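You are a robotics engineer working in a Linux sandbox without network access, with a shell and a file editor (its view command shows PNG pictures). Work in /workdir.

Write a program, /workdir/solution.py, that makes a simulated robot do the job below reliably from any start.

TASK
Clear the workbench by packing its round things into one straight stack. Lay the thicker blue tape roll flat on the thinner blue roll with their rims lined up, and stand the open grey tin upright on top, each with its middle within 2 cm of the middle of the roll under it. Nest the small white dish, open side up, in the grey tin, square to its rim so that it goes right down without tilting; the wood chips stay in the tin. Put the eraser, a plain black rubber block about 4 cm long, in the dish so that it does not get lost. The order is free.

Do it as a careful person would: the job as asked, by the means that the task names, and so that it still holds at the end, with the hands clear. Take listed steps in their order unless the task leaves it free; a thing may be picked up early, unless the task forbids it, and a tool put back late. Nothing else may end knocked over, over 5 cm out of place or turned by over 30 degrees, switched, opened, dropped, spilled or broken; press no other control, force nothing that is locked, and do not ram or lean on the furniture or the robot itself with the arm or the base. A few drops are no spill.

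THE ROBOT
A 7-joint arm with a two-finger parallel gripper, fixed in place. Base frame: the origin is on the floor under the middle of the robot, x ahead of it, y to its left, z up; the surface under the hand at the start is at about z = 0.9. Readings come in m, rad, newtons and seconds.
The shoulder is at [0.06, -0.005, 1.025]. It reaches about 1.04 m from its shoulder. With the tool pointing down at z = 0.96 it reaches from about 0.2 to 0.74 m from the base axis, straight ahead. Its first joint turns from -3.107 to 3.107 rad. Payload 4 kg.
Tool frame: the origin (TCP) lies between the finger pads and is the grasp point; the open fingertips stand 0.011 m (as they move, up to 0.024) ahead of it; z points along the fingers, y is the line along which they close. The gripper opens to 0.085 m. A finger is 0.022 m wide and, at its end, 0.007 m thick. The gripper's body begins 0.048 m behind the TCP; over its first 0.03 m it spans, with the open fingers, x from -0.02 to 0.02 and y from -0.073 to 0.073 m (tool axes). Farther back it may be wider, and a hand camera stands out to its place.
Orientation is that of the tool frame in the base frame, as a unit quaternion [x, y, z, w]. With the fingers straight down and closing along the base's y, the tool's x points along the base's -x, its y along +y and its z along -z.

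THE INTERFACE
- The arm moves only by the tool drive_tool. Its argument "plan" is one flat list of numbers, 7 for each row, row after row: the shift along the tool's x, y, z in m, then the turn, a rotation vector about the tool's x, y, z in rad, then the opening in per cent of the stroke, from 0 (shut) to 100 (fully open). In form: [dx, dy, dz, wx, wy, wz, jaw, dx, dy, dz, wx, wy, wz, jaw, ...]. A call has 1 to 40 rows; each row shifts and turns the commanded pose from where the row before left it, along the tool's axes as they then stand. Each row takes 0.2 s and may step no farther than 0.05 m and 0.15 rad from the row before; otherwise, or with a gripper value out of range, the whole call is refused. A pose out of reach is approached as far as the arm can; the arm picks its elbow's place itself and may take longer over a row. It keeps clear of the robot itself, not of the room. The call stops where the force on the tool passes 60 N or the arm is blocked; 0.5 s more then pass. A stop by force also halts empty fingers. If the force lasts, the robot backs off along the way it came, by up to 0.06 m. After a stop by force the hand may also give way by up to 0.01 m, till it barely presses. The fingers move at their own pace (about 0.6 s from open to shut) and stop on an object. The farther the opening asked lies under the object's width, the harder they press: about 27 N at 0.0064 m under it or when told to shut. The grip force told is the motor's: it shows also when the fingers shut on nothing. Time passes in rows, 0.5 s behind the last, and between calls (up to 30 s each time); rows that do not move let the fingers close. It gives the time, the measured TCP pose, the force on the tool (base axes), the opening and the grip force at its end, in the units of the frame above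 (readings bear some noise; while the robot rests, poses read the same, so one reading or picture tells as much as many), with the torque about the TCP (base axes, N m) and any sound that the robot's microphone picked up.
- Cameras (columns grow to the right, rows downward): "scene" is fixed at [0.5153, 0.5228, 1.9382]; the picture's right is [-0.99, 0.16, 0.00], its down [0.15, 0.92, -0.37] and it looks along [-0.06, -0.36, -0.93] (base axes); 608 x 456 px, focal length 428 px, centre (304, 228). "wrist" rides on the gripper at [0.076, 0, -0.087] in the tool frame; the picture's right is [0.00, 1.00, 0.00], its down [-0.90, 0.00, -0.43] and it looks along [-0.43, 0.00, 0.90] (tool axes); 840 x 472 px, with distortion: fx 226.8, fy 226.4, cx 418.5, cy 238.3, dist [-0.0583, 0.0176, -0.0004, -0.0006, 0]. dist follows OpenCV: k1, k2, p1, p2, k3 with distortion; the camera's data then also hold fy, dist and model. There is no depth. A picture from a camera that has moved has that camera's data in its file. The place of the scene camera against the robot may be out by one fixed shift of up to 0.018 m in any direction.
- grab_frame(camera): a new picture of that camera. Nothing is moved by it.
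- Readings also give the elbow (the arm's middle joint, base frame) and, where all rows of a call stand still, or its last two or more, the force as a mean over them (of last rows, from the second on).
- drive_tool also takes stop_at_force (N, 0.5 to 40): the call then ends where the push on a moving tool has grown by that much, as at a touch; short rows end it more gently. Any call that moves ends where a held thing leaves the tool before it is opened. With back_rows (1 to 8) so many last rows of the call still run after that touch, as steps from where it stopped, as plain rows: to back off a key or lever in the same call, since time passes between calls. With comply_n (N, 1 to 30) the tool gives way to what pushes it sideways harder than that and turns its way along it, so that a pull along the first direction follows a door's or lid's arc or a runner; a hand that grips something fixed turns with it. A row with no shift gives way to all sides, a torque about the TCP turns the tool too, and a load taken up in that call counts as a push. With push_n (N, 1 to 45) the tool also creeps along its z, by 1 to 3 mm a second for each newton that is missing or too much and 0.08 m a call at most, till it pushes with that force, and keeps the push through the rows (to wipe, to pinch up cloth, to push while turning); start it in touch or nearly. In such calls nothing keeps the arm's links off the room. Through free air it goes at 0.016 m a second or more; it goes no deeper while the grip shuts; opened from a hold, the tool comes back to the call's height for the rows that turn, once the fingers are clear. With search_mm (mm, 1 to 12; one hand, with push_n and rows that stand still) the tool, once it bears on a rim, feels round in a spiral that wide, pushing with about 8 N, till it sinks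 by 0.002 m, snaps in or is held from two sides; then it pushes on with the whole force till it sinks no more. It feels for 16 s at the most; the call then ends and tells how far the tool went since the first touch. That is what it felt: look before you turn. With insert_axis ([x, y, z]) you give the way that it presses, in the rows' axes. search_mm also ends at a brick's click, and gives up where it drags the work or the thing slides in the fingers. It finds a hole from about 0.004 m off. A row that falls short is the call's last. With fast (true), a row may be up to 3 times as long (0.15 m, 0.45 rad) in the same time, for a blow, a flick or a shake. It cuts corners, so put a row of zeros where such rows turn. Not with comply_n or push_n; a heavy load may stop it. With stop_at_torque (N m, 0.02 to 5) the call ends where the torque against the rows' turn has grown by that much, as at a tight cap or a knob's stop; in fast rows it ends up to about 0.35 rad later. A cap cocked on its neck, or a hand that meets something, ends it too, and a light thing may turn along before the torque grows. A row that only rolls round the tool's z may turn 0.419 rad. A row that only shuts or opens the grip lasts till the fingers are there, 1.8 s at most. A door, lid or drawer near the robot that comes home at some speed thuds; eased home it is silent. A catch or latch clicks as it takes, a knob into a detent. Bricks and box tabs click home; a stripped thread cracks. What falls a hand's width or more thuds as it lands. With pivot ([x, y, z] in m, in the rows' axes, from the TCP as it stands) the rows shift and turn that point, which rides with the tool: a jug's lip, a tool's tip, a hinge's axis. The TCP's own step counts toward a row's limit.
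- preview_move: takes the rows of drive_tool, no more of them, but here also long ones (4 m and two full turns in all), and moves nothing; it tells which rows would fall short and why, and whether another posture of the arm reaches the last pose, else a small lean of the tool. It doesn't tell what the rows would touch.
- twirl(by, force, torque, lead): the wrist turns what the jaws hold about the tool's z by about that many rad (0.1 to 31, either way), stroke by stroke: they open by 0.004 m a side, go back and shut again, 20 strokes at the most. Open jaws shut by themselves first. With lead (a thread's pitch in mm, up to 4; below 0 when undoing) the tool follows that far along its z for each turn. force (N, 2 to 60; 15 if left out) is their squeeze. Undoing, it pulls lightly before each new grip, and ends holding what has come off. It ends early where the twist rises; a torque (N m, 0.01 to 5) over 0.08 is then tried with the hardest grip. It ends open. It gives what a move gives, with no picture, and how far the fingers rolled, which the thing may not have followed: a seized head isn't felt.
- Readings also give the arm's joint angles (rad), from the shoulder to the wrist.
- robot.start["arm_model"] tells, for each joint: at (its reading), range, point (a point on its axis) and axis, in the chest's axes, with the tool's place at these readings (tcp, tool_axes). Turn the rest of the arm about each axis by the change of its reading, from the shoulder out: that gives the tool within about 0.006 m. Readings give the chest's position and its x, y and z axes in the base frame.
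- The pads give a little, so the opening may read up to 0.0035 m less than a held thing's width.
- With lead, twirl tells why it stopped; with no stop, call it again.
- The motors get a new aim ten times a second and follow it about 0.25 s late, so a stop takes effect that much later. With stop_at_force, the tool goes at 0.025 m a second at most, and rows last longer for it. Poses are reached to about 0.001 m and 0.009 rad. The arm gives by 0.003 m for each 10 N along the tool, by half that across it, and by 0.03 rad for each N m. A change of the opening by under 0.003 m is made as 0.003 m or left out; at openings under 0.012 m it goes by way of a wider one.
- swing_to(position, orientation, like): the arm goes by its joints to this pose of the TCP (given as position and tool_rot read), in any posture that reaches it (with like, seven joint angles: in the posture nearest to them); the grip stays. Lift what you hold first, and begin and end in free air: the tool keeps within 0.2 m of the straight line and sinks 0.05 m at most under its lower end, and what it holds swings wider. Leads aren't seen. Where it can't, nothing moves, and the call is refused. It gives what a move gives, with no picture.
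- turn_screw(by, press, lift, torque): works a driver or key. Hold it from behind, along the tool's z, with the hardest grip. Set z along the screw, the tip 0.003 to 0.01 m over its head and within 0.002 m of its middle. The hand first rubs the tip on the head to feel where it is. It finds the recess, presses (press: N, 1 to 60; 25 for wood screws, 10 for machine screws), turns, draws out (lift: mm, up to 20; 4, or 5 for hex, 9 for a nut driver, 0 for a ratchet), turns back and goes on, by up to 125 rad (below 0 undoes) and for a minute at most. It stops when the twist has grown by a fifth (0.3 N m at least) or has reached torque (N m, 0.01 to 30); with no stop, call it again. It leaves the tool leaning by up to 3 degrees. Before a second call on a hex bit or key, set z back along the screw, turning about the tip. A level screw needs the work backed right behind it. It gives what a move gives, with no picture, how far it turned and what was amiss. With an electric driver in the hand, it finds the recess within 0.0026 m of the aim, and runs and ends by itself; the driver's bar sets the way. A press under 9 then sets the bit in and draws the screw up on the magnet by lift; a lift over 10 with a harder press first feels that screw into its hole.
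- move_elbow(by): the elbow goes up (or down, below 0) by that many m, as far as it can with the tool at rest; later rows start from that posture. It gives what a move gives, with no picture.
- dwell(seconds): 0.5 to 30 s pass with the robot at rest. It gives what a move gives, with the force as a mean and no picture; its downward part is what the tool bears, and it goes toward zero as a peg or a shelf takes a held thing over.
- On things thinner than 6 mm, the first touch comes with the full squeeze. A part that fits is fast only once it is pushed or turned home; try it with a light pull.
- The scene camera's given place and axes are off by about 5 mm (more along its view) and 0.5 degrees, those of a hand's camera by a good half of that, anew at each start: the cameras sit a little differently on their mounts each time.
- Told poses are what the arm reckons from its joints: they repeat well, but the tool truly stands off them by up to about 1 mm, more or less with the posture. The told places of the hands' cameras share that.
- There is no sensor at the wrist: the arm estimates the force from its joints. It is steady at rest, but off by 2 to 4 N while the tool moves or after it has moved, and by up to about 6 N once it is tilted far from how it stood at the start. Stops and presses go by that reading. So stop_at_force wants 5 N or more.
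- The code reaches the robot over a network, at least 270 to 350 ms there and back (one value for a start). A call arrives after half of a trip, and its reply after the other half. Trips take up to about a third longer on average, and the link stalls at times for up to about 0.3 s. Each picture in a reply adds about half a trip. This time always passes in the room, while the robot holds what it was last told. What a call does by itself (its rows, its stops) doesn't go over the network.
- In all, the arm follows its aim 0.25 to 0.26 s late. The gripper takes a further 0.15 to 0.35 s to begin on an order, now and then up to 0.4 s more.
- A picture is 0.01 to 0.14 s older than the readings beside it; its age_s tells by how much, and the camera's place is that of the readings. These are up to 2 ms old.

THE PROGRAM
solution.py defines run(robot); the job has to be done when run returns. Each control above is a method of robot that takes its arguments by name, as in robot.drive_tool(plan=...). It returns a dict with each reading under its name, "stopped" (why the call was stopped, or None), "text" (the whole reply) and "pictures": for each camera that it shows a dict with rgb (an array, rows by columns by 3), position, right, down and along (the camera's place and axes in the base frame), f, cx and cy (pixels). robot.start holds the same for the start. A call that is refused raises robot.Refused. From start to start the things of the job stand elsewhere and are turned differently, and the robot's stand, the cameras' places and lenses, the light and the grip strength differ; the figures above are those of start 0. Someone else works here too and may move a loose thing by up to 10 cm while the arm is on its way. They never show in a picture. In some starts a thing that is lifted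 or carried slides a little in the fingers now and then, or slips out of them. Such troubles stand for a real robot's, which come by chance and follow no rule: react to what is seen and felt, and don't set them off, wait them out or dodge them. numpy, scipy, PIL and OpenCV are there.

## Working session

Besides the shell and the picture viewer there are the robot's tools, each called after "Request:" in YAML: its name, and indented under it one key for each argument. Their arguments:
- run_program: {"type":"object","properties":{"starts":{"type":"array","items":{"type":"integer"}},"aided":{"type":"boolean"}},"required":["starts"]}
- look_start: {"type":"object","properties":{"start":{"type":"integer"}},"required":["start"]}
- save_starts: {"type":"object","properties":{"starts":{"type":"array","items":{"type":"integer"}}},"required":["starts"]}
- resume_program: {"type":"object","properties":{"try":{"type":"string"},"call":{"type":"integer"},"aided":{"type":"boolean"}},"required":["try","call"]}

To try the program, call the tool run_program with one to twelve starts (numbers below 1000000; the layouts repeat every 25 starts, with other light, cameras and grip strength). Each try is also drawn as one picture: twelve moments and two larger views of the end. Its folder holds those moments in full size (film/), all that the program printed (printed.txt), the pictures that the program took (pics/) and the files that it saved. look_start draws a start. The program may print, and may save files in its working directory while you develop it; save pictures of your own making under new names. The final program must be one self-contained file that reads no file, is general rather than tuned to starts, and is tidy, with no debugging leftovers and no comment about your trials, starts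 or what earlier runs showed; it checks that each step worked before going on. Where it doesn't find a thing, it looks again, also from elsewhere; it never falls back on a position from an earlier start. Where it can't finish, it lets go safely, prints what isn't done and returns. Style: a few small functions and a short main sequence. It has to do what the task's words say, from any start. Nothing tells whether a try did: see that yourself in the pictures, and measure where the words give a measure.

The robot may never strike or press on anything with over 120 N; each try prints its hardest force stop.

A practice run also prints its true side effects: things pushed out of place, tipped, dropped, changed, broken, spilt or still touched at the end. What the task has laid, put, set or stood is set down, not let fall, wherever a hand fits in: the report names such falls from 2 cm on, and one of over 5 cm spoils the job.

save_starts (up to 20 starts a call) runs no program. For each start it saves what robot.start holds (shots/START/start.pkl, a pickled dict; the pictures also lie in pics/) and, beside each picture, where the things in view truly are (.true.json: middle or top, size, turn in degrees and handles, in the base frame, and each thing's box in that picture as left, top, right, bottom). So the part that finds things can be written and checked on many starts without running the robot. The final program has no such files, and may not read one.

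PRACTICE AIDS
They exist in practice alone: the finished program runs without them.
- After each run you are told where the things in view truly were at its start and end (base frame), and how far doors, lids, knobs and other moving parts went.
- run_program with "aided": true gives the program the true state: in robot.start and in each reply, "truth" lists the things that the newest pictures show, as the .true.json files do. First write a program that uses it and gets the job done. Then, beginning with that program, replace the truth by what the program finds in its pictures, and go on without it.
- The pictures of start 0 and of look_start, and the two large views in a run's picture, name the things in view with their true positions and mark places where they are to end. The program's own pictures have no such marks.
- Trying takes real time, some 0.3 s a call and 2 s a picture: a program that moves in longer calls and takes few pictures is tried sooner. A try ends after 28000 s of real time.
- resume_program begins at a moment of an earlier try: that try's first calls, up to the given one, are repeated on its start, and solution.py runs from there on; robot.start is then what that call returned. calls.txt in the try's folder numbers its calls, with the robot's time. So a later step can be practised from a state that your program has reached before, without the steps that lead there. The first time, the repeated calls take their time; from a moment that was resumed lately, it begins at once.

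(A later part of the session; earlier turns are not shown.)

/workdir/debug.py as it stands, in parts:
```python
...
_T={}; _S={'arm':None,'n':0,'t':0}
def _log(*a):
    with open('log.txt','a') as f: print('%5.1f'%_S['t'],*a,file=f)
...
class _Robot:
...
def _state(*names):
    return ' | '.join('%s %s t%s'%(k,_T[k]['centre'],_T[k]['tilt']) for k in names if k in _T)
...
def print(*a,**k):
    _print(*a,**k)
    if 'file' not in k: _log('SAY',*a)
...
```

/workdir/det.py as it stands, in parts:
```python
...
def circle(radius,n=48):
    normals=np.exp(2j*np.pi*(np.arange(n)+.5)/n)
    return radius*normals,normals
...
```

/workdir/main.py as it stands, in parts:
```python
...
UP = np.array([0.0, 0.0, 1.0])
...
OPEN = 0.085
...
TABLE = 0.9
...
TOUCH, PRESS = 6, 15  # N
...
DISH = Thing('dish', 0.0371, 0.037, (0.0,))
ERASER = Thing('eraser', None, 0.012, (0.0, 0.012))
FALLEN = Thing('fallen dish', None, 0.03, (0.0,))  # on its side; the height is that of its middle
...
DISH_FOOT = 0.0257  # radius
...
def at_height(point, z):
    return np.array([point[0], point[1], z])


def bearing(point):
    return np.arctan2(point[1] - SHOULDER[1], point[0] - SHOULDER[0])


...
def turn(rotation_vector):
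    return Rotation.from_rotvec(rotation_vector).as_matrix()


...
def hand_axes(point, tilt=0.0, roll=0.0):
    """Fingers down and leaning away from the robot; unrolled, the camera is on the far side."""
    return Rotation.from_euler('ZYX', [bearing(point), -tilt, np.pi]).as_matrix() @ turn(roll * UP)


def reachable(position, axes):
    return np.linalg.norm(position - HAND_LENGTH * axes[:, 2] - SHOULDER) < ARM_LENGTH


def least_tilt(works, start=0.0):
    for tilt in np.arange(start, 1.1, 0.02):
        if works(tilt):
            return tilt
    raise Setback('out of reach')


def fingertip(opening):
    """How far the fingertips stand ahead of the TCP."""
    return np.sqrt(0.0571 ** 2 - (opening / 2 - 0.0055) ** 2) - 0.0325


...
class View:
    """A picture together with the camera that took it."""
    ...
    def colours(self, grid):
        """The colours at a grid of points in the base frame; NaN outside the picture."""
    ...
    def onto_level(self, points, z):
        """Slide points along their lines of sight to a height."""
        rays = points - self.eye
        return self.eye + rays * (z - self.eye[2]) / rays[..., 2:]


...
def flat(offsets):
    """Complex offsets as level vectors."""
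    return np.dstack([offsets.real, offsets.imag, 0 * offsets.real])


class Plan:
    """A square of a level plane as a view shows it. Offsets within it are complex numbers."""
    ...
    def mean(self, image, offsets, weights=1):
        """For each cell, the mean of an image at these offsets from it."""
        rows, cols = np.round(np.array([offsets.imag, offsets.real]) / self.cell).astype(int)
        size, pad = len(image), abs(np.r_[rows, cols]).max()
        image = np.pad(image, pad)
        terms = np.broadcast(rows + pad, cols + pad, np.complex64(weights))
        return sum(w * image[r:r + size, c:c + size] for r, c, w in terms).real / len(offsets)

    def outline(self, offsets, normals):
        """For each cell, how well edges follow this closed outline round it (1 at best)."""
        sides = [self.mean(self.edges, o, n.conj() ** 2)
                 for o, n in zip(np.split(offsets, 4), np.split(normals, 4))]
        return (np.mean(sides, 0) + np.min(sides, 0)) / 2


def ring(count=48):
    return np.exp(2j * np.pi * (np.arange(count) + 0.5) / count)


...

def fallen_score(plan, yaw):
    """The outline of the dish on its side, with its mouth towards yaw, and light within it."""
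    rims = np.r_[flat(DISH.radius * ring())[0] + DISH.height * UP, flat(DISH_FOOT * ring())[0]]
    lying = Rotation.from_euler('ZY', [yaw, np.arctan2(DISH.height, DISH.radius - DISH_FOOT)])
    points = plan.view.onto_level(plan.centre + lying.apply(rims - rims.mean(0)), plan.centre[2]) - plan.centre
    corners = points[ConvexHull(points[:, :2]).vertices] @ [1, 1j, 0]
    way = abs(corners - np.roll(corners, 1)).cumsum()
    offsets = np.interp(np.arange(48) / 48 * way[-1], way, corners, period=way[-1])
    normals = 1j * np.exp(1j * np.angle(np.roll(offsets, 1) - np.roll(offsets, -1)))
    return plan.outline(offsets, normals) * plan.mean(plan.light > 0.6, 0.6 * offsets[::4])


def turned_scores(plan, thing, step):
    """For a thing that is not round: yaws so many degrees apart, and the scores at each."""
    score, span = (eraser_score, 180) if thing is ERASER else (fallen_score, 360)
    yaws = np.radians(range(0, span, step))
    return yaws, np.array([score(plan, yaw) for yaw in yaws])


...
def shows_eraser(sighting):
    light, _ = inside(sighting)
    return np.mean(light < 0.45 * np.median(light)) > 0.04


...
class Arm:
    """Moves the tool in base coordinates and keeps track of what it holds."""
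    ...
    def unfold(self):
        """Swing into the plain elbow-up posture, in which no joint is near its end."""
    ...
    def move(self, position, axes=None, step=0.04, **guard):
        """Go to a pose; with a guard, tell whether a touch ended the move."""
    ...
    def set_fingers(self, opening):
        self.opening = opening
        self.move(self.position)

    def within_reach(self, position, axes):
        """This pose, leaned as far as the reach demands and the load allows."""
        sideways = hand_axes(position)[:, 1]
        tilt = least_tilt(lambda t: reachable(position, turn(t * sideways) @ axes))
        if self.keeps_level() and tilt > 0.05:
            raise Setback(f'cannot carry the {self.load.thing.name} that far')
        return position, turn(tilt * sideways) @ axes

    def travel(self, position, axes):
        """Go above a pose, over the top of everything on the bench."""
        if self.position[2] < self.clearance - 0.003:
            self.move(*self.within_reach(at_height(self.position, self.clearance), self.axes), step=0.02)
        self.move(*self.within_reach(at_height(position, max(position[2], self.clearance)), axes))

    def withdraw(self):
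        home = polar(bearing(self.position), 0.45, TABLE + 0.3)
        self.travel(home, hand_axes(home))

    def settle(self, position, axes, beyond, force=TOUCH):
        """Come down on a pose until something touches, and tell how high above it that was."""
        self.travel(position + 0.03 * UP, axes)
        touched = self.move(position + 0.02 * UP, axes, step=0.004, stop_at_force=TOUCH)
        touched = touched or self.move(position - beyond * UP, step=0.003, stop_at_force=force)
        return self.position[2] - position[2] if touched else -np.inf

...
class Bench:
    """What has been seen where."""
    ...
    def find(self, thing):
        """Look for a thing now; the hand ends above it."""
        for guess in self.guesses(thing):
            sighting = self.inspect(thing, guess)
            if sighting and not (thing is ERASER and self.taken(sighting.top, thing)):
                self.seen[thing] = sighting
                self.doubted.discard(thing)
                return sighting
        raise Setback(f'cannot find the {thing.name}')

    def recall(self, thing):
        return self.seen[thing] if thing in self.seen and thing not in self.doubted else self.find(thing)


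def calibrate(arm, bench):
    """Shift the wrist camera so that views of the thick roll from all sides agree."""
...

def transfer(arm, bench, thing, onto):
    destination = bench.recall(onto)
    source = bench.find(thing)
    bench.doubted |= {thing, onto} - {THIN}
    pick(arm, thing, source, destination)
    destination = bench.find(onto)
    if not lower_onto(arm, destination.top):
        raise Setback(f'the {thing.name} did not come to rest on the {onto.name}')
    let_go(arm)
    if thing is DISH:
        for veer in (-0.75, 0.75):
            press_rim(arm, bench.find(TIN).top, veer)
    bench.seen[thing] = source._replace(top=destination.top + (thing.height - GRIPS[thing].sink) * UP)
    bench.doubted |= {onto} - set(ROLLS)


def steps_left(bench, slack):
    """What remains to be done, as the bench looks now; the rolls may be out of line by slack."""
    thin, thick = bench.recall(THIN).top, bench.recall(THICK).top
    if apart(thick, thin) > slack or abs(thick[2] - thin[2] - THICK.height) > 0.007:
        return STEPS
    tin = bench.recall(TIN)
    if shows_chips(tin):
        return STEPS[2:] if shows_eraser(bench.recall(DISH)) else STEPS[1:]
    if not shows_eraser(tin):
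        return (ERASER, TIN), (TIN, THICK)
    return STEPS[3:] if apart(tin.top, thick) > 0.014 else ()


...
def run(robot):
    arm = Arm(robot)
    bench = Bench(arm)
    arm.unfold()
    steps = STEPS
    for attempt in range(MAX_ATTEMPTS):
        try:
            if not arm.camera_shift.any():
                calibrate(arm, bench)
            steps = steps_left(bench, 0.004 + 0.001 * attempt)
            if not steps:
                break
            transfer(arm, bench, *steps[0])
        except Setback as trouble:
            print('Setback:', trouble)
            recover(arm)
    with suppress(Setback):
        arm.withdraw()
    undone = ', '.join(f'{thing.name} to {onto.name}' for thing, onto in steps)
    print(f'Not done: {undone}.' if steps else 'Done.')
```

```bash
cd /workdir && cat debug.py && cat ev3.py && cat brief.sh && ls runs | tail -30
```

```text
# ======================= practice logging only =======================
import json as _json, time as _time
np.set_printoptions(precision=4,suppress=True,linewidth=200)
_N={'thick roll':'blue masking tape roll','thin roll':'masking tape','tin':'scrap tin','dish':'white oil dish','eraser':'black eraser'}
_T={}; _S={'arm':None,'n':0,'t':0}
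def _log(*a):
    with open('log.txt','a') as f: print('%5.1f'%_S['t'],*a,file=f)
def _mm(v): return (np.asarray(v)*1000).round(1)
def _top(th): return np.array(_T[th.name]['centre'])+UP*th.height/2 if th.name in _T else np.zeros(3)
def _note(r):
    a=_S['arm']; _S['t']=r.get('time_s',_S['t'])
    for t in r.get('truth',[]):
        for k,n in _N.items():
            if t['name']==n:
                held=a.load.thing.name if a and a.load else None
                if k in _T and k!=held and (held,k) not in (('dish','eraser'),('tin','eraser'),('tin','dish')) and np.linalg.norm(np.subtract(t['centre'],_T[k]['centre']))>0.006:
                    _log('MOVED',k,_T[k]['centre'],t['centre'],'tilt',t['tilt'],'tcp before %.3f after %.3f'%(np.linalg.norm(_T[k]['centre']-a.position),np.linalg.norm(np.subtract(_T[k]['centre'],r.get('position',a.position)))))
                _T[k]=t
class _Robot:
    def __init__(s,r): s.r=r; s.start=r.start; s.Refused=r.Refused; _note(r.start)
    def drive_tool(s,**k):
        r=s.r.drive_tool(**k); _S['n']+=1; _note(r)
        _log('  mv',_S['n'],'G' if 'stop_at_force' in k else ' ',np.array(r['position']),'F',r['contact_force'],'w',r['gripper_width'],'j',np.round(r['joint angles'],1),(r['stopped'] or '')[:60],[(q,r[q]) for q in r if q not in s.start and q[:6] not in('joints','mean f','stoppe')] or '')
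        return r
    def swing_to(s,**k):
        r=s.r.swing_to(**k); _S['n']+=1; _note(r); _log('swing',np.round(r['joint angles'],1),r['stopped']); return r
    def grab_frame(s,**k):
        r=s.r.grab_frame(**k); _S['n']+=1; _note(r); a=_S['arm']
        with open('pics.jsonl','a') as f: f.write(_json.dumps(dict(n=_S['n'],cam=k['camera'],p=a.position.tolist(),R=a.axes.tolist(),w=a.width,shift=a.camera_shift.tolist(),want=_S.get('want'),held=a.load and a.load.thing.name,truth=_T))+'\n')
        return r
def _state(*names):
    return ' | '.join('%s %s t%s'%(k,_T[k]['centre'],_T[k]['tilt']) for k in names if k in _T)
_init=Arm.__init__
def _i(s,r): _init(s,r); _S['arm']=s
Arm.__init__=_i
_find=Bench.find
def _f(s,th):
    _S['want']=th.name; n=_S['n']; r=_find(s,th)
    ex=''
    if th is ERASER and 'eraser' in _T: ex='yaw err %.1f'%((np.degrees(r.yaw)-_T['eraser']['yaw']+90)%180-90)
    if th in(TIN,DISH):
        l,b=inside(r); ex='chips %.2f dark %.2f'%(np.mean((b<np.median(b)-0.1)&(l>0.45*np.median(l))),np.mean(l<0.45*np.median(l)))
    _log('FOUND',th.name,r.top,'err',_mm(r.top-_top(th)),ex,'calls',_S['n']-n); return r
Bench.find=_f
_fit=fit_rim
def fit_rim(view,th,top):
    r=_fit(view,th,top)
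    _log('   fit',th.name,'moved',_mm(r[0]-top),'err',_mm(r[0]-_top(th)),'share %.2f'%r[1])
    return r
_cal=calibrate
def calibrate(a,b): _cal(a,b); _log('CALIB',_mm(a.camera_shift))
_pick=pick
def pick(a,th,s,d):
    _log('PICK',th.name); _pick(a,th,s,d); _log('PICKED tool tilt %.0f'%np.degrees(np.arccos(min(1,-a.axes[2,2]))),'w',a.width,_state(th.name))
_st=Arm.settle
def _s(a,*p,**k):
    r=_st(a,*p,**k); _log('SETTLE %.1f'%(r*1000),a.load.thing.name if a.load else '-',*(['PRESS',_state('dish','tin')] if 'force' in k else [])); return r
Arm.settle=_s
_lg=let_go
def let_go(a):
    k=a.load.thing.name; _log('INHAND slide',_mm(np.array(_T[k]['centre'])-UP*a.load.thing.height/2-a.position-a.axes@a.load.foot),_state(k)); _lg(a); _log('LOOSE',_state(k))
_print=print
def print(*a,**k):
    _print(*a,**k)
    if 'file' not in k: _log('SAY',*a)
_run=run
def run(robot):
    t=_time.process_time()
    try: _run(_Robot(robot))
    finally:
        _log('END cpu %.0f'%(_time.process_time()-t),_state(*_N))
        if len(_T)==5:
            c={k:np.array(v['centre']) for k,v in _T.items()}
            _log('RESULT',*['%s %s t%s'%(a,_mm(c[a]-c[b]),_T[a]['tilt']) for a,b in (('thick roll','thin roll'),('tin','thick roll'),('dish','tin'),('eraser','dish'))])
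import glob,json,numpy as np,main as m,sys
from PIL import Image
from scipy.ndimage import maximum_filter
def load(p):
    d=json.load(open(p[:-4]+'.json')); d['rgb']=np.array(Image.open(p).convert('RGB')); return m.View(d)
for d,c,fs in (('runs/030_start138',[0.55,0.111,0.93],[110,113,115]),('runs/022_start100',[0.582,-0.135,0.93],[101,103,106,108])):
    c=np.array(c)
    files=[d+'/pics/%d_wrist.png'%k for k in fs]+sorted(glob.glob(d+'/pics/*scene.png'),key=lambda f:int(f.split('/')[-1].split('_')[0]))[-2:]
    for f in files:
        v=load(f); sc='scene' in f
        cen=m.at_height(m.SHOULDER+[0.4,0,0] if sc else v.eye,0.93)
        for half,cell in ([(0.9,0.0025)] if sc else [(0.25,0.0025),(0.15,0.0015)]):
            p=m.Plan(v,cen,half,cell); y,S=m.turned_scores(p,m.FALLEN,10); s=S.max(0)
            near=np.linalg.norm(p.grid-c,axis=2)<0.03
            if not near.any(): continue
            k=np.unravel_index((s*near).argmax(),s.shape)
            far=np.linalg.norm(p.grid-c,axis=2)>0.05
            pk=(s==maximum_filter(s,12))&far
            print(f[5:],cell,'off %.2f'%m.apart(v.eye,c),'true %.2f'%s[k],((p.grid[k]-c)*1000).round()[:2],'yaw',np.degrees(y[S[:,k[0],k[1]].argmax()]).round(),'others',np.sort(s[pk])[::-1][:3].round(2))
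for d in "$@"; do echo "== $d"; grep -E "SAY|MOVED|RESULT|INHAND|heard|blocked|short" $d/log.txt | grep -v "SAY Done" | grep -vE "MOVED (dish|eraser).* after 0.0[0-3]|INHAND slide \[ *-?[0-3]\.[0-9]* +-?[0-3]\.[0-9]* +-?[0-3]\.[0-9]* *\].* t[0-4]$" | sed 's/  */ /g; s/\[ /[/g; s/ \]/]/g' | cut -c1-${W:-170}; done
026_start116
026_start117
026_start118
026_start119
026_start120
026_start121
026_start122
026_start123
027_start112
028_start124
028_start125
028_start126
028_start127
028_start128
028_start129
028_start130
028_start131
028_start132
028_start133
028_start136
028_start137
029_start124
030_start138
030_start139
030_start140
030_start141
030_start142
030_start143
030_start145
030_start161
```

```bash
cd /workdir && python3 - <<'E'
from PIL import Image
fs=['runs/030_start138/pics/%d_wrist.png'%k for k in (110,113,115)]+['runs/022_start100/pics/%d_wrist.png'%k for k in (101,103,106,108)]
W,H=630,354
im=Image.new('RGB',(W*2,H*4))
for i,f in enumerate(fs):
    im.paste(Image.open(f).convert('RGB').resize((W,H)),((i%2)*W,(i//2)*H))
im.save('v/fallen.png')
E
python3 ev3.py; grep -E "SAY|PICK|MOVED|FOUND" runs/030_start138/log.txt | cut -c1-170 | head -40
```

```text
030_start138/pics/110_wrist.png 0.0025 off 0.05 true 0.61 [2. 1.] yaw 110.0 others [0.39 0.39 0.31]
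030_start138/pics/110_wrist.png 0.0015 off 0.05 true 0.57 [ 2. -3.] yaw 110.0 others [0.28 0.21 0.19]
030_start138/pics/113_wrist.png 0.0025 off 0.05 true 0.66 [ 2. -1.] yaw 110.0 others [0.36 0.34 0.3 ]
030_start138/pics/113_wrist.png 0.0015 off 0.05 true 0.49 [ 3. -4.] yaw 110.0 others [0.22 0.21 0.2 ]
030_start138/pics/115_wrist.png 0.0025 off 0.15 true 0.00 [-384. -327.] yaw 0.0 others [0.33 0.3  0.18]
030_start138/pics/115_wrist.png 0.0015 off 0.15 true 0.00 [-284. -227.] yaw 0.0 others [0.28 0.19 0.19]
030_start138/pics/740_scene.png 0.0025 off 0.22 true 0.48 [-8. 14.] yaw 90.0 others [0.72 0.56 0.45]
030_start138/pics/800_scene.png 0.0025 off 0.22 true 0.53 [-15.  11.] yaw 100.0 others [0.72 0.56 0.48]
022_start100/pics/101_wrist.png 0.0025 off 0.10 true 0.64 [-10.  -3.] yaw 260.0 others [0.53 0.23 0.23]
022_start100/pics/101_wrist.png 0.0015 off 0.10 true 0.62 [-9. -3.] yaw 260.0 others [0.41 0.2  0.2 ]
022_start100/pics/103_wrist.png 0.0025 off 0.18 true 0.59 [-10. -24.] yaw 50.0 others [0.42 0.39 0.38]
022_start100/pics/103_wrist.png 0.0015 off 0.18 true 0.02 [-5. 28.] yaw 230.0 others [0.24 0.23 0.16]
022_start100/pics/106_wrist.png 0.0025 off 0.18 true 0.81 [ -8. -11.] yaw 270.0 others [0.44 0.41 0.32]
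022_start100/pics/106_wrist.png 0.0015 off 0.18 true 0.02 [ 7. 29.] yaw 140.0 others [0.29 0.28 0.23]
022_start100/pics/108_wrist.png 0.0025 off 0.00 true 0.37 [-3.  2.] yaw 260.0 others [0.26 0.24 0.2 ]
022_start100/pics/108_wrist.png 0.0015 off 0.00 true 0.31 [-5.  2.] yaw 270.0 others [0.31 0.24 0.2 ]
022_start100/pics/785_scene.png 0.0025 off 0.19 true 0.55 [-12.   2.] yaw 270.0 others [0.51 0.48 0.47]
022_start100/pics/851_scene.png 0.0025 off 0.19 true 0.57 [-10.   5.] yaw 270.0 others [0.54 0.51 0.47]
 21.1 FOUND thick roll [0.5177 0.4044 0.9994] err [ 1.7 -0.6  4.4]  calls 9
 43.2 FOUND thin roll [0.8275 0.1785 0.9246] err [0.5 0.5 0.1]  calls 5
 46.9 FOUND thick roll [0.5157 0.4055 0.9959] err [-0.3  0.5  0.9]  calls 2
 48.6 FOUND thick roll [0.5158 0.4056 0.9958] err [-0.2  0.6  0.8]  calls 2
 48.6 PICK thick roll
 58.7 PICKED tool tilt 28 w 0.0172 thick roll [0.515, 0.406, 0.996] t1
 63.2 FOUND thin roll [0.8279 0.1782 0.9248] err [0.9 0.2 0.3]  calls 3
 74.5 MOVED thick roll [0.831, 0.181, 0.956] [0.832, 0.181, 0.949] tilt 0 tcp before 0.051 after 0.051
 79.3 FOUND thick roll [0.8314 0.1808 0.9744] err [-0.6 -0.2  1.4]  calls 3
 82.7 FOUND tin [0.7983 0.0134 0.96  ] err [ 0.3  0.4 -0. ] chips 0.25 dark 0.00 calls 3
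 88.5 FOUND dish [0.56   0.0641 0.937 ] err [0.  0.1 0.5] chips 0.00 dark 0.00 calls 5
 98.3 FOUND eraser [0.3379 0.6282 0.924 ] err [-1.1  1.2  4. ] yaw err -0.3 calls 5
 98.3 PICK eraser
115.9 PICKED tool tilt 5 w 0.0191 eraser [0.339, 0.627, 0.939] t1
122.4 FOUND dish [0.5598 0.064  0.937 ] err [-0.2  0.   0.5] chips 0.00 dark 0.00 calls 3
140.2 FOUND dish [0.5599 0.0639 0.937 ] err [-0.1 -0.1  0.5] chips 0.00 dark 0.17 calls 3
141.8 FOUND dish [0.5598 0.0639 0.937 ] err [-0.2 -0.1  0.5] chips 0.00 dark 0.16 calls 2
141.8 PICK dish
154.6 PICKED tool tilt 19 w 0.0737 dish [0.56, 0.065, 0.944] t0
156.5 SAY Setback: the dish slipped out of the fingers
162.9 FOUND tin [0.7972 0.0134 0.96  ] err [-0.8  0.4 -0. ] chips 0.26 dark 0.00 calls 2
260.7 SAY Setback: cannot find the dish
364.4 SAY Setback: cannot find the dish
472.1 SAY Setback: cannot find the dish
580.7 SAY Setback: cannot find the dish
690.5 SAY Setback: cannot find the dish
801.5 SAY Setback: cannot find the dish
911.5 SAY Setback: cannot find the dish
1016.1 SAY Setback: cannot find the dish
1127.8 SAY Setback: cannot find the dish
1230.9 SAY Setback: cannot find the dish
1331.0 SAY Setback: cannot find the dish
1441.6 SAY Setback: cannot find the dish
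1448.2 SAY Not done: dish to tin, tin to thick roll.
```

View /workdir/v/fallen.png

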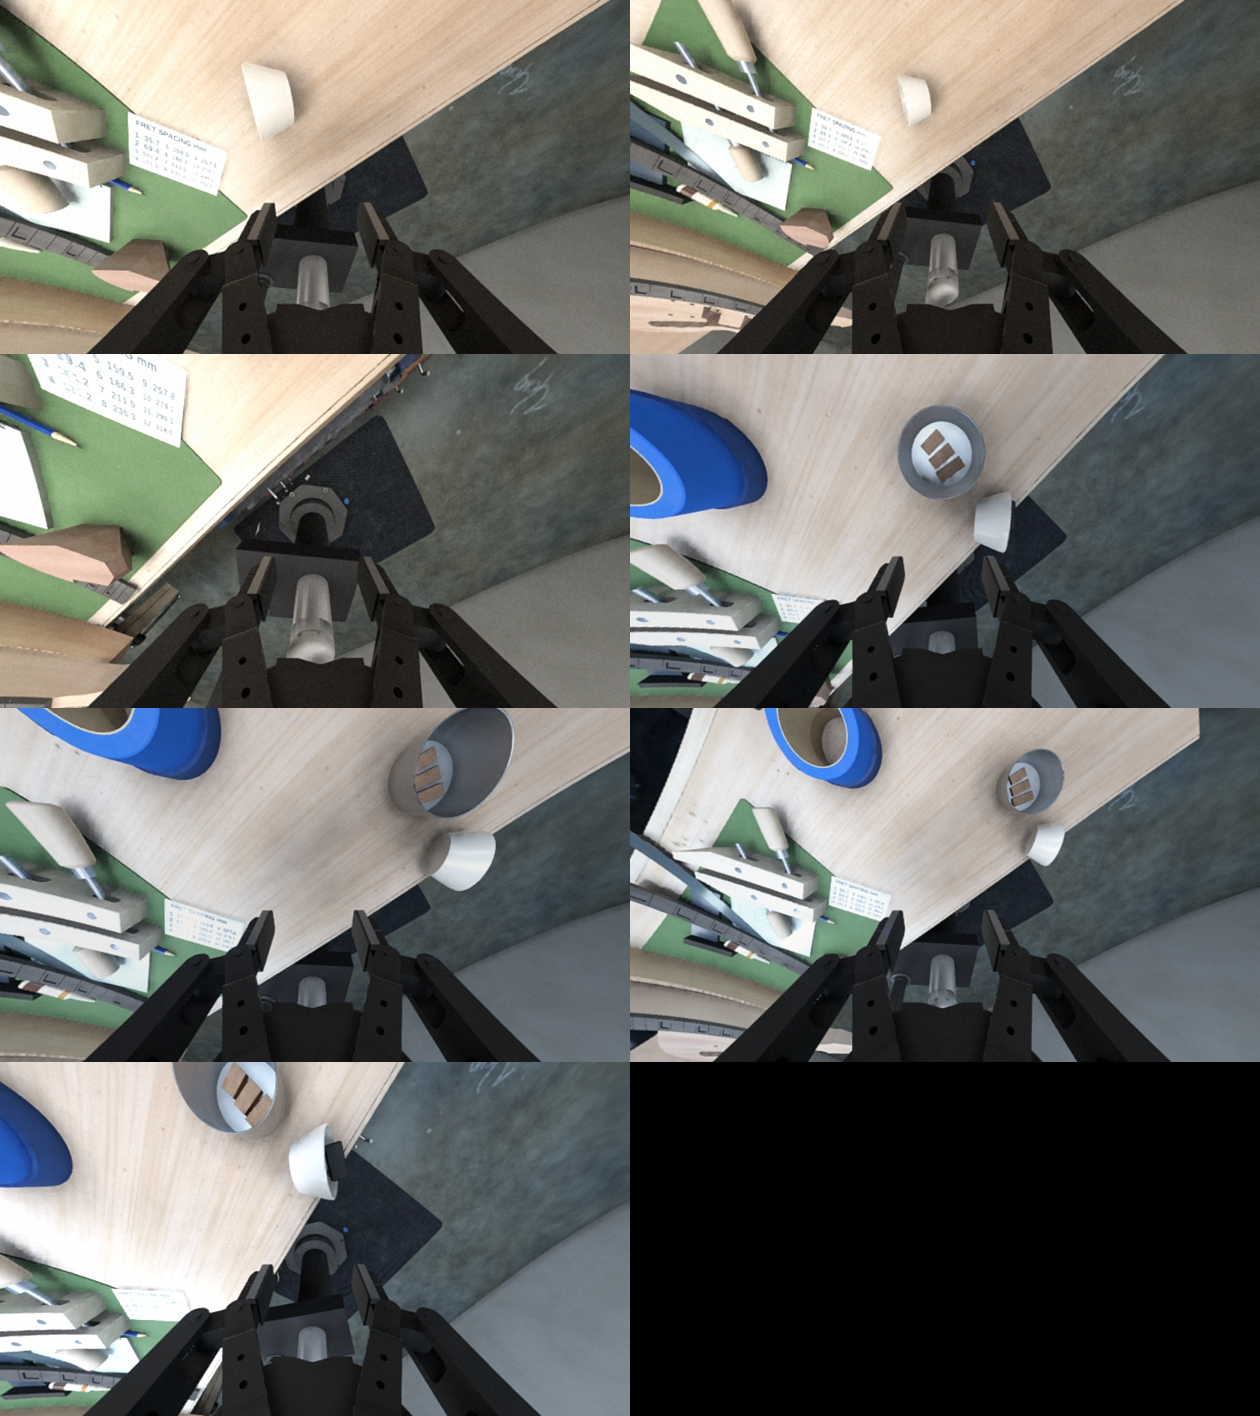

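```bash
cd /workdir && cat > ev4.py <<'E'
import json,numpy as np,main as m,cv2
from PIL import Image
from scipy.spatial import ConvexHull
from scipy.spatial.transform import Rotation
def load(p):
    d=json.load(open(p[:-4]+'.json')); d['rgb']=np.array(Image.open(p).convert('RGB')); return m.View(d)
tiles=[]
for f,c in (('runs/030_start138/pics/110_wrist.png',[0.55,0.111]),('runs/030_start138/pics/113_wrist.png',[0.55,0.111]),('runs/022_start100/pics/101_wrist.png',[0.574,-0.137]),('runs/022_start100/pics/106_wrist.png',[0.574,-0.137]),('runs/022_start100/pics/108_wrist.png',[0.574,-0.137]),('runs/022_start100/pics/103_wrist.png',[0.574,-0.137])):
    v=load(f); p=m.Plan(v,np.array(c+[0.93]),0.06,0.001)
    y,S=m.turned_scores(p,m.FALLEN,5); k,r,cc=np.unravel_index(S.argmax(),S.shape)
    cen=p.grid[r,cc]; yaw=y[k]
    q=m.Plan(v,cen,0.06,0.0003); img=np.nan_to_num(v.colours(q.grid)).astype(np.uint8).copy()
    rims = np.r_[m.flat(m.DISH.radius * m.ring())[0] + m.DISH.height * m.UP, m.flat(m.DISH_FOOT * m.ring())[0]]
    lying = Rotation.from_euler('ZY', [yaw, np.arctan2(m.DISH.height, m.DISH.radius - m.DISH_FOOT)])
    pts=v.onto_level(cen+lying.apply(rims-rims.mean(0)),0.93)-cen
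    for a in pts: cv2.circle(img,(int(200+a[0]/0.0003),int(200+a[1]/0.0003)),1,(255,0,0),-1)
    print(f,S.max().round(2),cen,np.degrees(yaw))
    tiles.append(img[:400,:400])
Image.fromarray(np.vstack([np.hstack(tiles[:3]),np.hstack(tiles[3:])])).save('v/fo.png')
E
python3 ev4.py; grep -E "MOVED|END" runs/030_start138/log.txt | tail -3; python3 - <<'E'
import json
for l in open('/workdir/runs/030_start138/pics.jsonl'):
    d=json.loads(l)
    if d['n'] in (110,113): print(d['truth']['dish'],d['truth']['eraser'])
E
```

```text
runs/030_start138/pics/110_wrist.png 0.73 [0.549 0.111 0.93 ] 105.00000000000001
runs/030_start138/pics/113_wrist.png 0.74 [0.551 0.11  0.93 ] 105.00000000000001
runs/022_start100/pics/101_wrist.png 0.83 [ 0.579 -0.134  0.93 ] 265.0
runs/022_start100/pics/106_wrist.png 0.62 [ 0.579 -0.136  0.93 ] 265.0
runs/022_start100/pics/108_wrist.png 0.3 [ 0.579 -0.132  0.93 ] 270.0
runs/022_start100/pics/103_wrist.png 0.47 [ 0.583 -0.146  0.93 ] 105.00000000000001
 74.5 MOVED thick roll [0.831, 0.181, 0.956] [0.832, 0.181, 0.949] tilt 0 tcp before 0.051 after 0.051
1448.2 END cpu 29 thick roll [0.832, 0.181, 0.949] t0 | thin roll [0.827, 0.178, 0.912] t0 | tin [0.798, 0.013, 0.93] t0 | dish [0.55, 0.111, 0.93] t73 | eraser [0.551, 0.105, 0.924] t78
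{'name': 'white oil dish', 'centre': [0.55, 0.111, 0.93], 'size': [0.074, 0.072, 0.037], 'yaw': 6.0, 'tilt': 73, 'foot_top_z': [0.877, 0.983]} {'name': 'black eraser', 'centre': [0.551, 0.105, 0.924], 'size': [0.04, 0.02, 0.012], 'yaw': -163.0, 'tilt': 78, 'foot_top_z': [0.911, 0.937]}
```

View /workdir/v/fo.png

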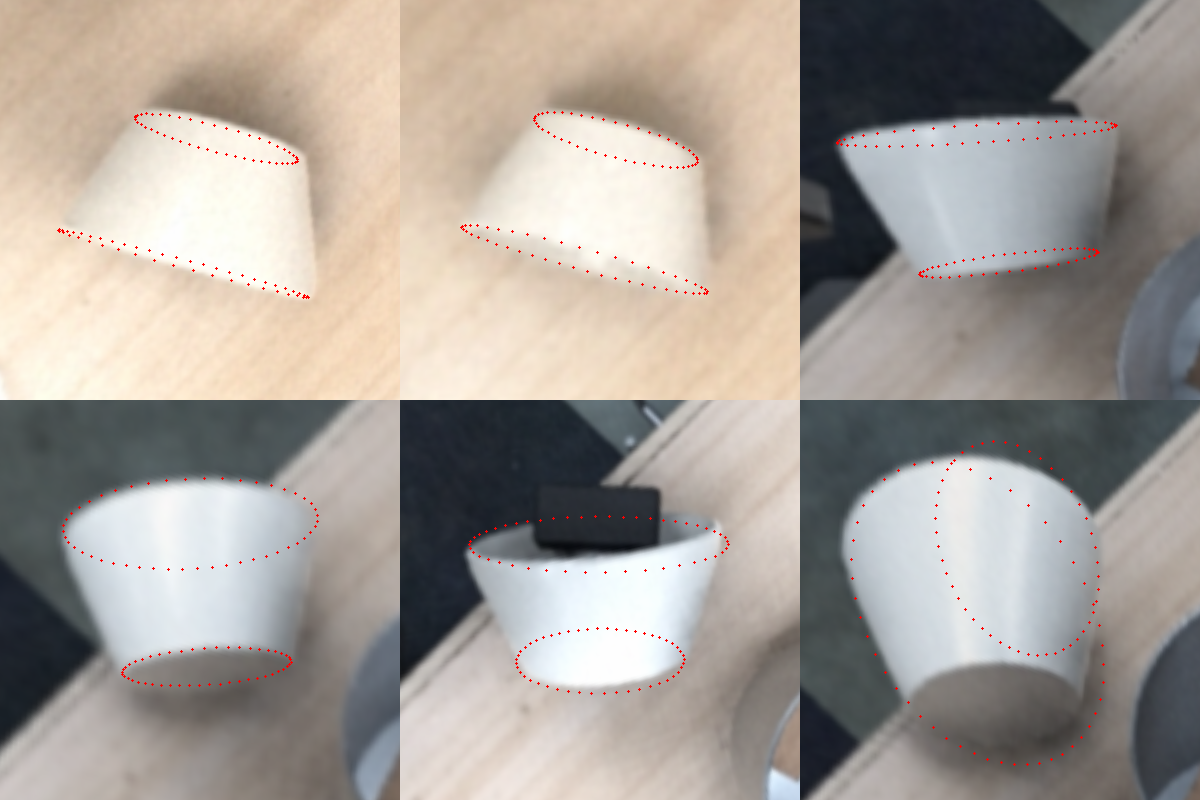

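```bash
cd /workdir && python3 - <<'E'
s=open('main.py').read()
old=s[s.index('def fallen_score'):s.index('def turned_scores')]
new='''def fallen_score(plan, yaw):
    """The outline of the dish on its side, mouth towards yaw: all of it, or its upturned half."""
    rims = np.r_[flat(DISH.radius * ring())[0] + DISH.height * UP, flat(DISH_FOOT * ring())[0]]
    lying = Rotation.from_euler('ZY', [yaw, np.arctan2(DISH.height, DISH.radius - DISH_FOOT)])
    scores = []
    for part in (rims, rims[rims[:, 0] < 0]):
        points = plan.centre + lying.apply(part - rims.mean(0))
        points = plan.view.onto_level(points, plan.centre[2]) - plan.centre
        corners = points[ConvexHull(points[:, :2]).vertices] @ [1, 1j, 0]
        way = abs(corners - np.roll(corners, 1)).cumsum()
        offsets = np.interp(np.arange(48) / 48 * way[-1], way, corners, period=way[-1])
        normals = 1j * np.exp(1j * np.angle(np.roll(offsets, 1) - np.roll(offsets, -1)))
        scores.append(plan.outline(offsets, normals) * plan.mean(plan.light > 0.42, 0.6 * offsets[::4]))
    return np.maximum(*scores)


'''
s=s.replace(old,new)
s=s.replace('''        """Look for a thing now; the hand ends above it."""
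        for guess''','''        """Look for a thing now; the hand ends above it."""
        self.doubted.add(thing)
        for guess''')
s=s.replace('''def transfer(arm, bench, thing, onto):''','''def upright_dish(arm, bench):
    """Find the dish. If it lies on its side, push its upper rim until it tips onto its foot."""
    with suppress(Setback):
        return bench.recall(DISH)
    middle, yaw, _ = bench.find(FALLEN)
    bench.seen[DISH] = bench.seen.pop(FALLEN)
    mouth, start = turn(yaw * UP)[:, 0], at_height(middle, TABLE + 0.06 + fingertip(0.0))
    roll = (bearing(middle) - yaw + np.pi / 2) % np.pi - np.pi / 2
    arm.opening = 0.0
    if arm.settle(*arm.within_reach(start + 0.04 * mouth, hand_axes(middle, 0.0, roll)), 0.0) == -np.inf:
        arm.move(start - 0.012 * mouth, step=0.004, stop_at_force=TOUCH)
    arm.opening = OPEN
    return bench.find(DISH)


def transfer(arm, bench, thing, onto):''')
s=s.replace("def steps_left(bench, slack):","def steps_left(arm, bench, slack):")
s=s.replace("shows_eraser(bench.recall(DISH))","shows_eraser(upright_dish(arm, bench))")
s=s.replace("steps_left(bench, 0.004","steps_left(arm, bench, 0.004")
open('main.py','w').write(s)
E
python3 ev3.py
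cat > tip.py <<'E'

# ======================= practice harness: lay the dish on its side =======================
def _tip(robot):
    arm=Arm(robot); bench=Bench(arm); arm.unfold()
    calibrate(arm,bench)
    rng=np.random.default_rng(int(abs(robot.start['position'][0])*1e5))
    if rng.random()<0.7: transfer(arm,bench,ERASER,DISH)
    d=bench.find(DISH)
    veer=rng.uniform(-0.9,0.9)
    ax=turn(veer*UP)@hand_axes(d.top,least_tilt(lambda t:reachable(d.top+0.08*UP,turn(veer*UP)@hand_axes(d.top,t))))
    p=d.top-0.008*UP
    arm.opening=OPEN; arm.travel(p,ax); arm.move(p,ax,step=0.01); arm.set_fingers(0.06)
    arm.move(p+0.04*UP,step=0.01)
    ax2=turn(1.25*ax[:,1])@ax
    _log('TIP',ax2[:,2])
    arm.move(p+0.04*UP,ax2,step=0.01)
    arm.move(p+0.0*UP,step=0.003,stop_at_force=TOUCH)
    arm.set_fingers(OPEN)
    arm.move(arm.position-0.04*ax2[:,2]+0.01*UP,step=0.01); arm.move(arm.position+0.12*UP,step=0.02)
    arm.withdraw()
    _log('TIPPED',_state('dish','eraser'))
    bench.doubted.add(DISH)
    r=upright_dish(arm,bench)
    _log('RIGHTED',_state('dish','eraser'))
def run(robot):
    try: _tip(_Robot(robot))
    except Setback as e: print('SB',e)
    _log('END',_state(*_N))
_top0=_top
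def _top(th): return np.array(_T['dish']['centre']) if th is FALLEN else _top0(th)
E
cat main.py debug.py tip.py > solution.py
```

```text
030_start138/pics/110_wrist.png 0.0025 off 0.05 true 0.75 [-0.  3.] yaw 110.0 others [0.39 0.39 0.31]
030_start138/pics/110_wrist.png 0.0015 off 0.05 true 0.68 [-1.  3.] yaw 110.0 others [0.28 0.27 0.23]
030_start138/pics/113_wrist.png 0.0025 off 0.05 true 0.80 [2. 1.] yaw 110.0 others [0.37 0.34 0.33]
030_start138/pics/113_wrist.png 0.0015 off 0.05 true 0.72 [0. 2.] yaw 110.0 others [0.28 0.25 0.24]
030_start138/pics/115_wrist.png 0.0025 off 0.15 true 0.00 [-384. -327.] yaw 0.0 others [0.33 0.33 0.31]
030_start138/pics/115_wrist.png 0.0015 off 0.15 true 0.00 [-284. -227.] yaw 0.0 others [0.28 0.27 0.23]
030_start138/pics/740_scene.png 0.0025 off 0.22 true 0.48 [-8. 14.] yaw 90.0 others [0.81 0.78 0.56]
030_start138/pics/800_scene.png 0.0025 off 0.22 true 0.53 [-15.  11.] yaw 100.0 others [0.81 0.77 0.56]
022_start100/pics/101_wrist.png 0.0025 off 0.10 true 0.66 [-8. -3.] yaw 270.0 others [0.53 0.3  0.28]
022_start100/pics/101_wrist.png 0.0015 off 0.10 true 0.63 [-12.  -4.] yaw 270.0 others [0.48 0.47 0.46]
022_start100/pics/103_wrist.png 0.0025 off 0.18 true 0.59 [-10. -24.] yaw 50.0 others [0.48 0.42 0.39]
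022_start100/pics/103_wrist.png 0.0015 off 0.18 true 0.07 [ 9. 28.] yaw 120.0 others [0.45 0.24 0.24]
022_start100/pics/106_wrist.png 0.0025 off 0.18 true 0.81 [ -8. -11.] yaw 270.0 others [0.55 0.49 0.44]
022_start100/pics/106_wrist.png 0.0015 off 0.18 true 0.07 [ 8. 29.] yaw 110.0 others [0.52 0.35 0.27]
022_start100/pics/108_wrist.png 0.0025 off 0.00 true 0.53 [-3.  5.] yaw 270.0 others [0.41 0.37 0.34]
022_start100/pics/108_wrist.png 0.0015 off 0.00 true 0.55 [-4.  2.] yaw 270.0 others [0.38 0.37 0.31]
022_start100/pics/785_scene.png 0.0025 off 0.19 true 0.83 [-12.  -0.] yaw 270.0 others [0.75 0.69 0.53]
022_start100/pics/851_scene.png 0.0025 off 0.19 true 0.83 [-12.  -0.] yaw 270.0 others [0.74 0.69 0.54]
```

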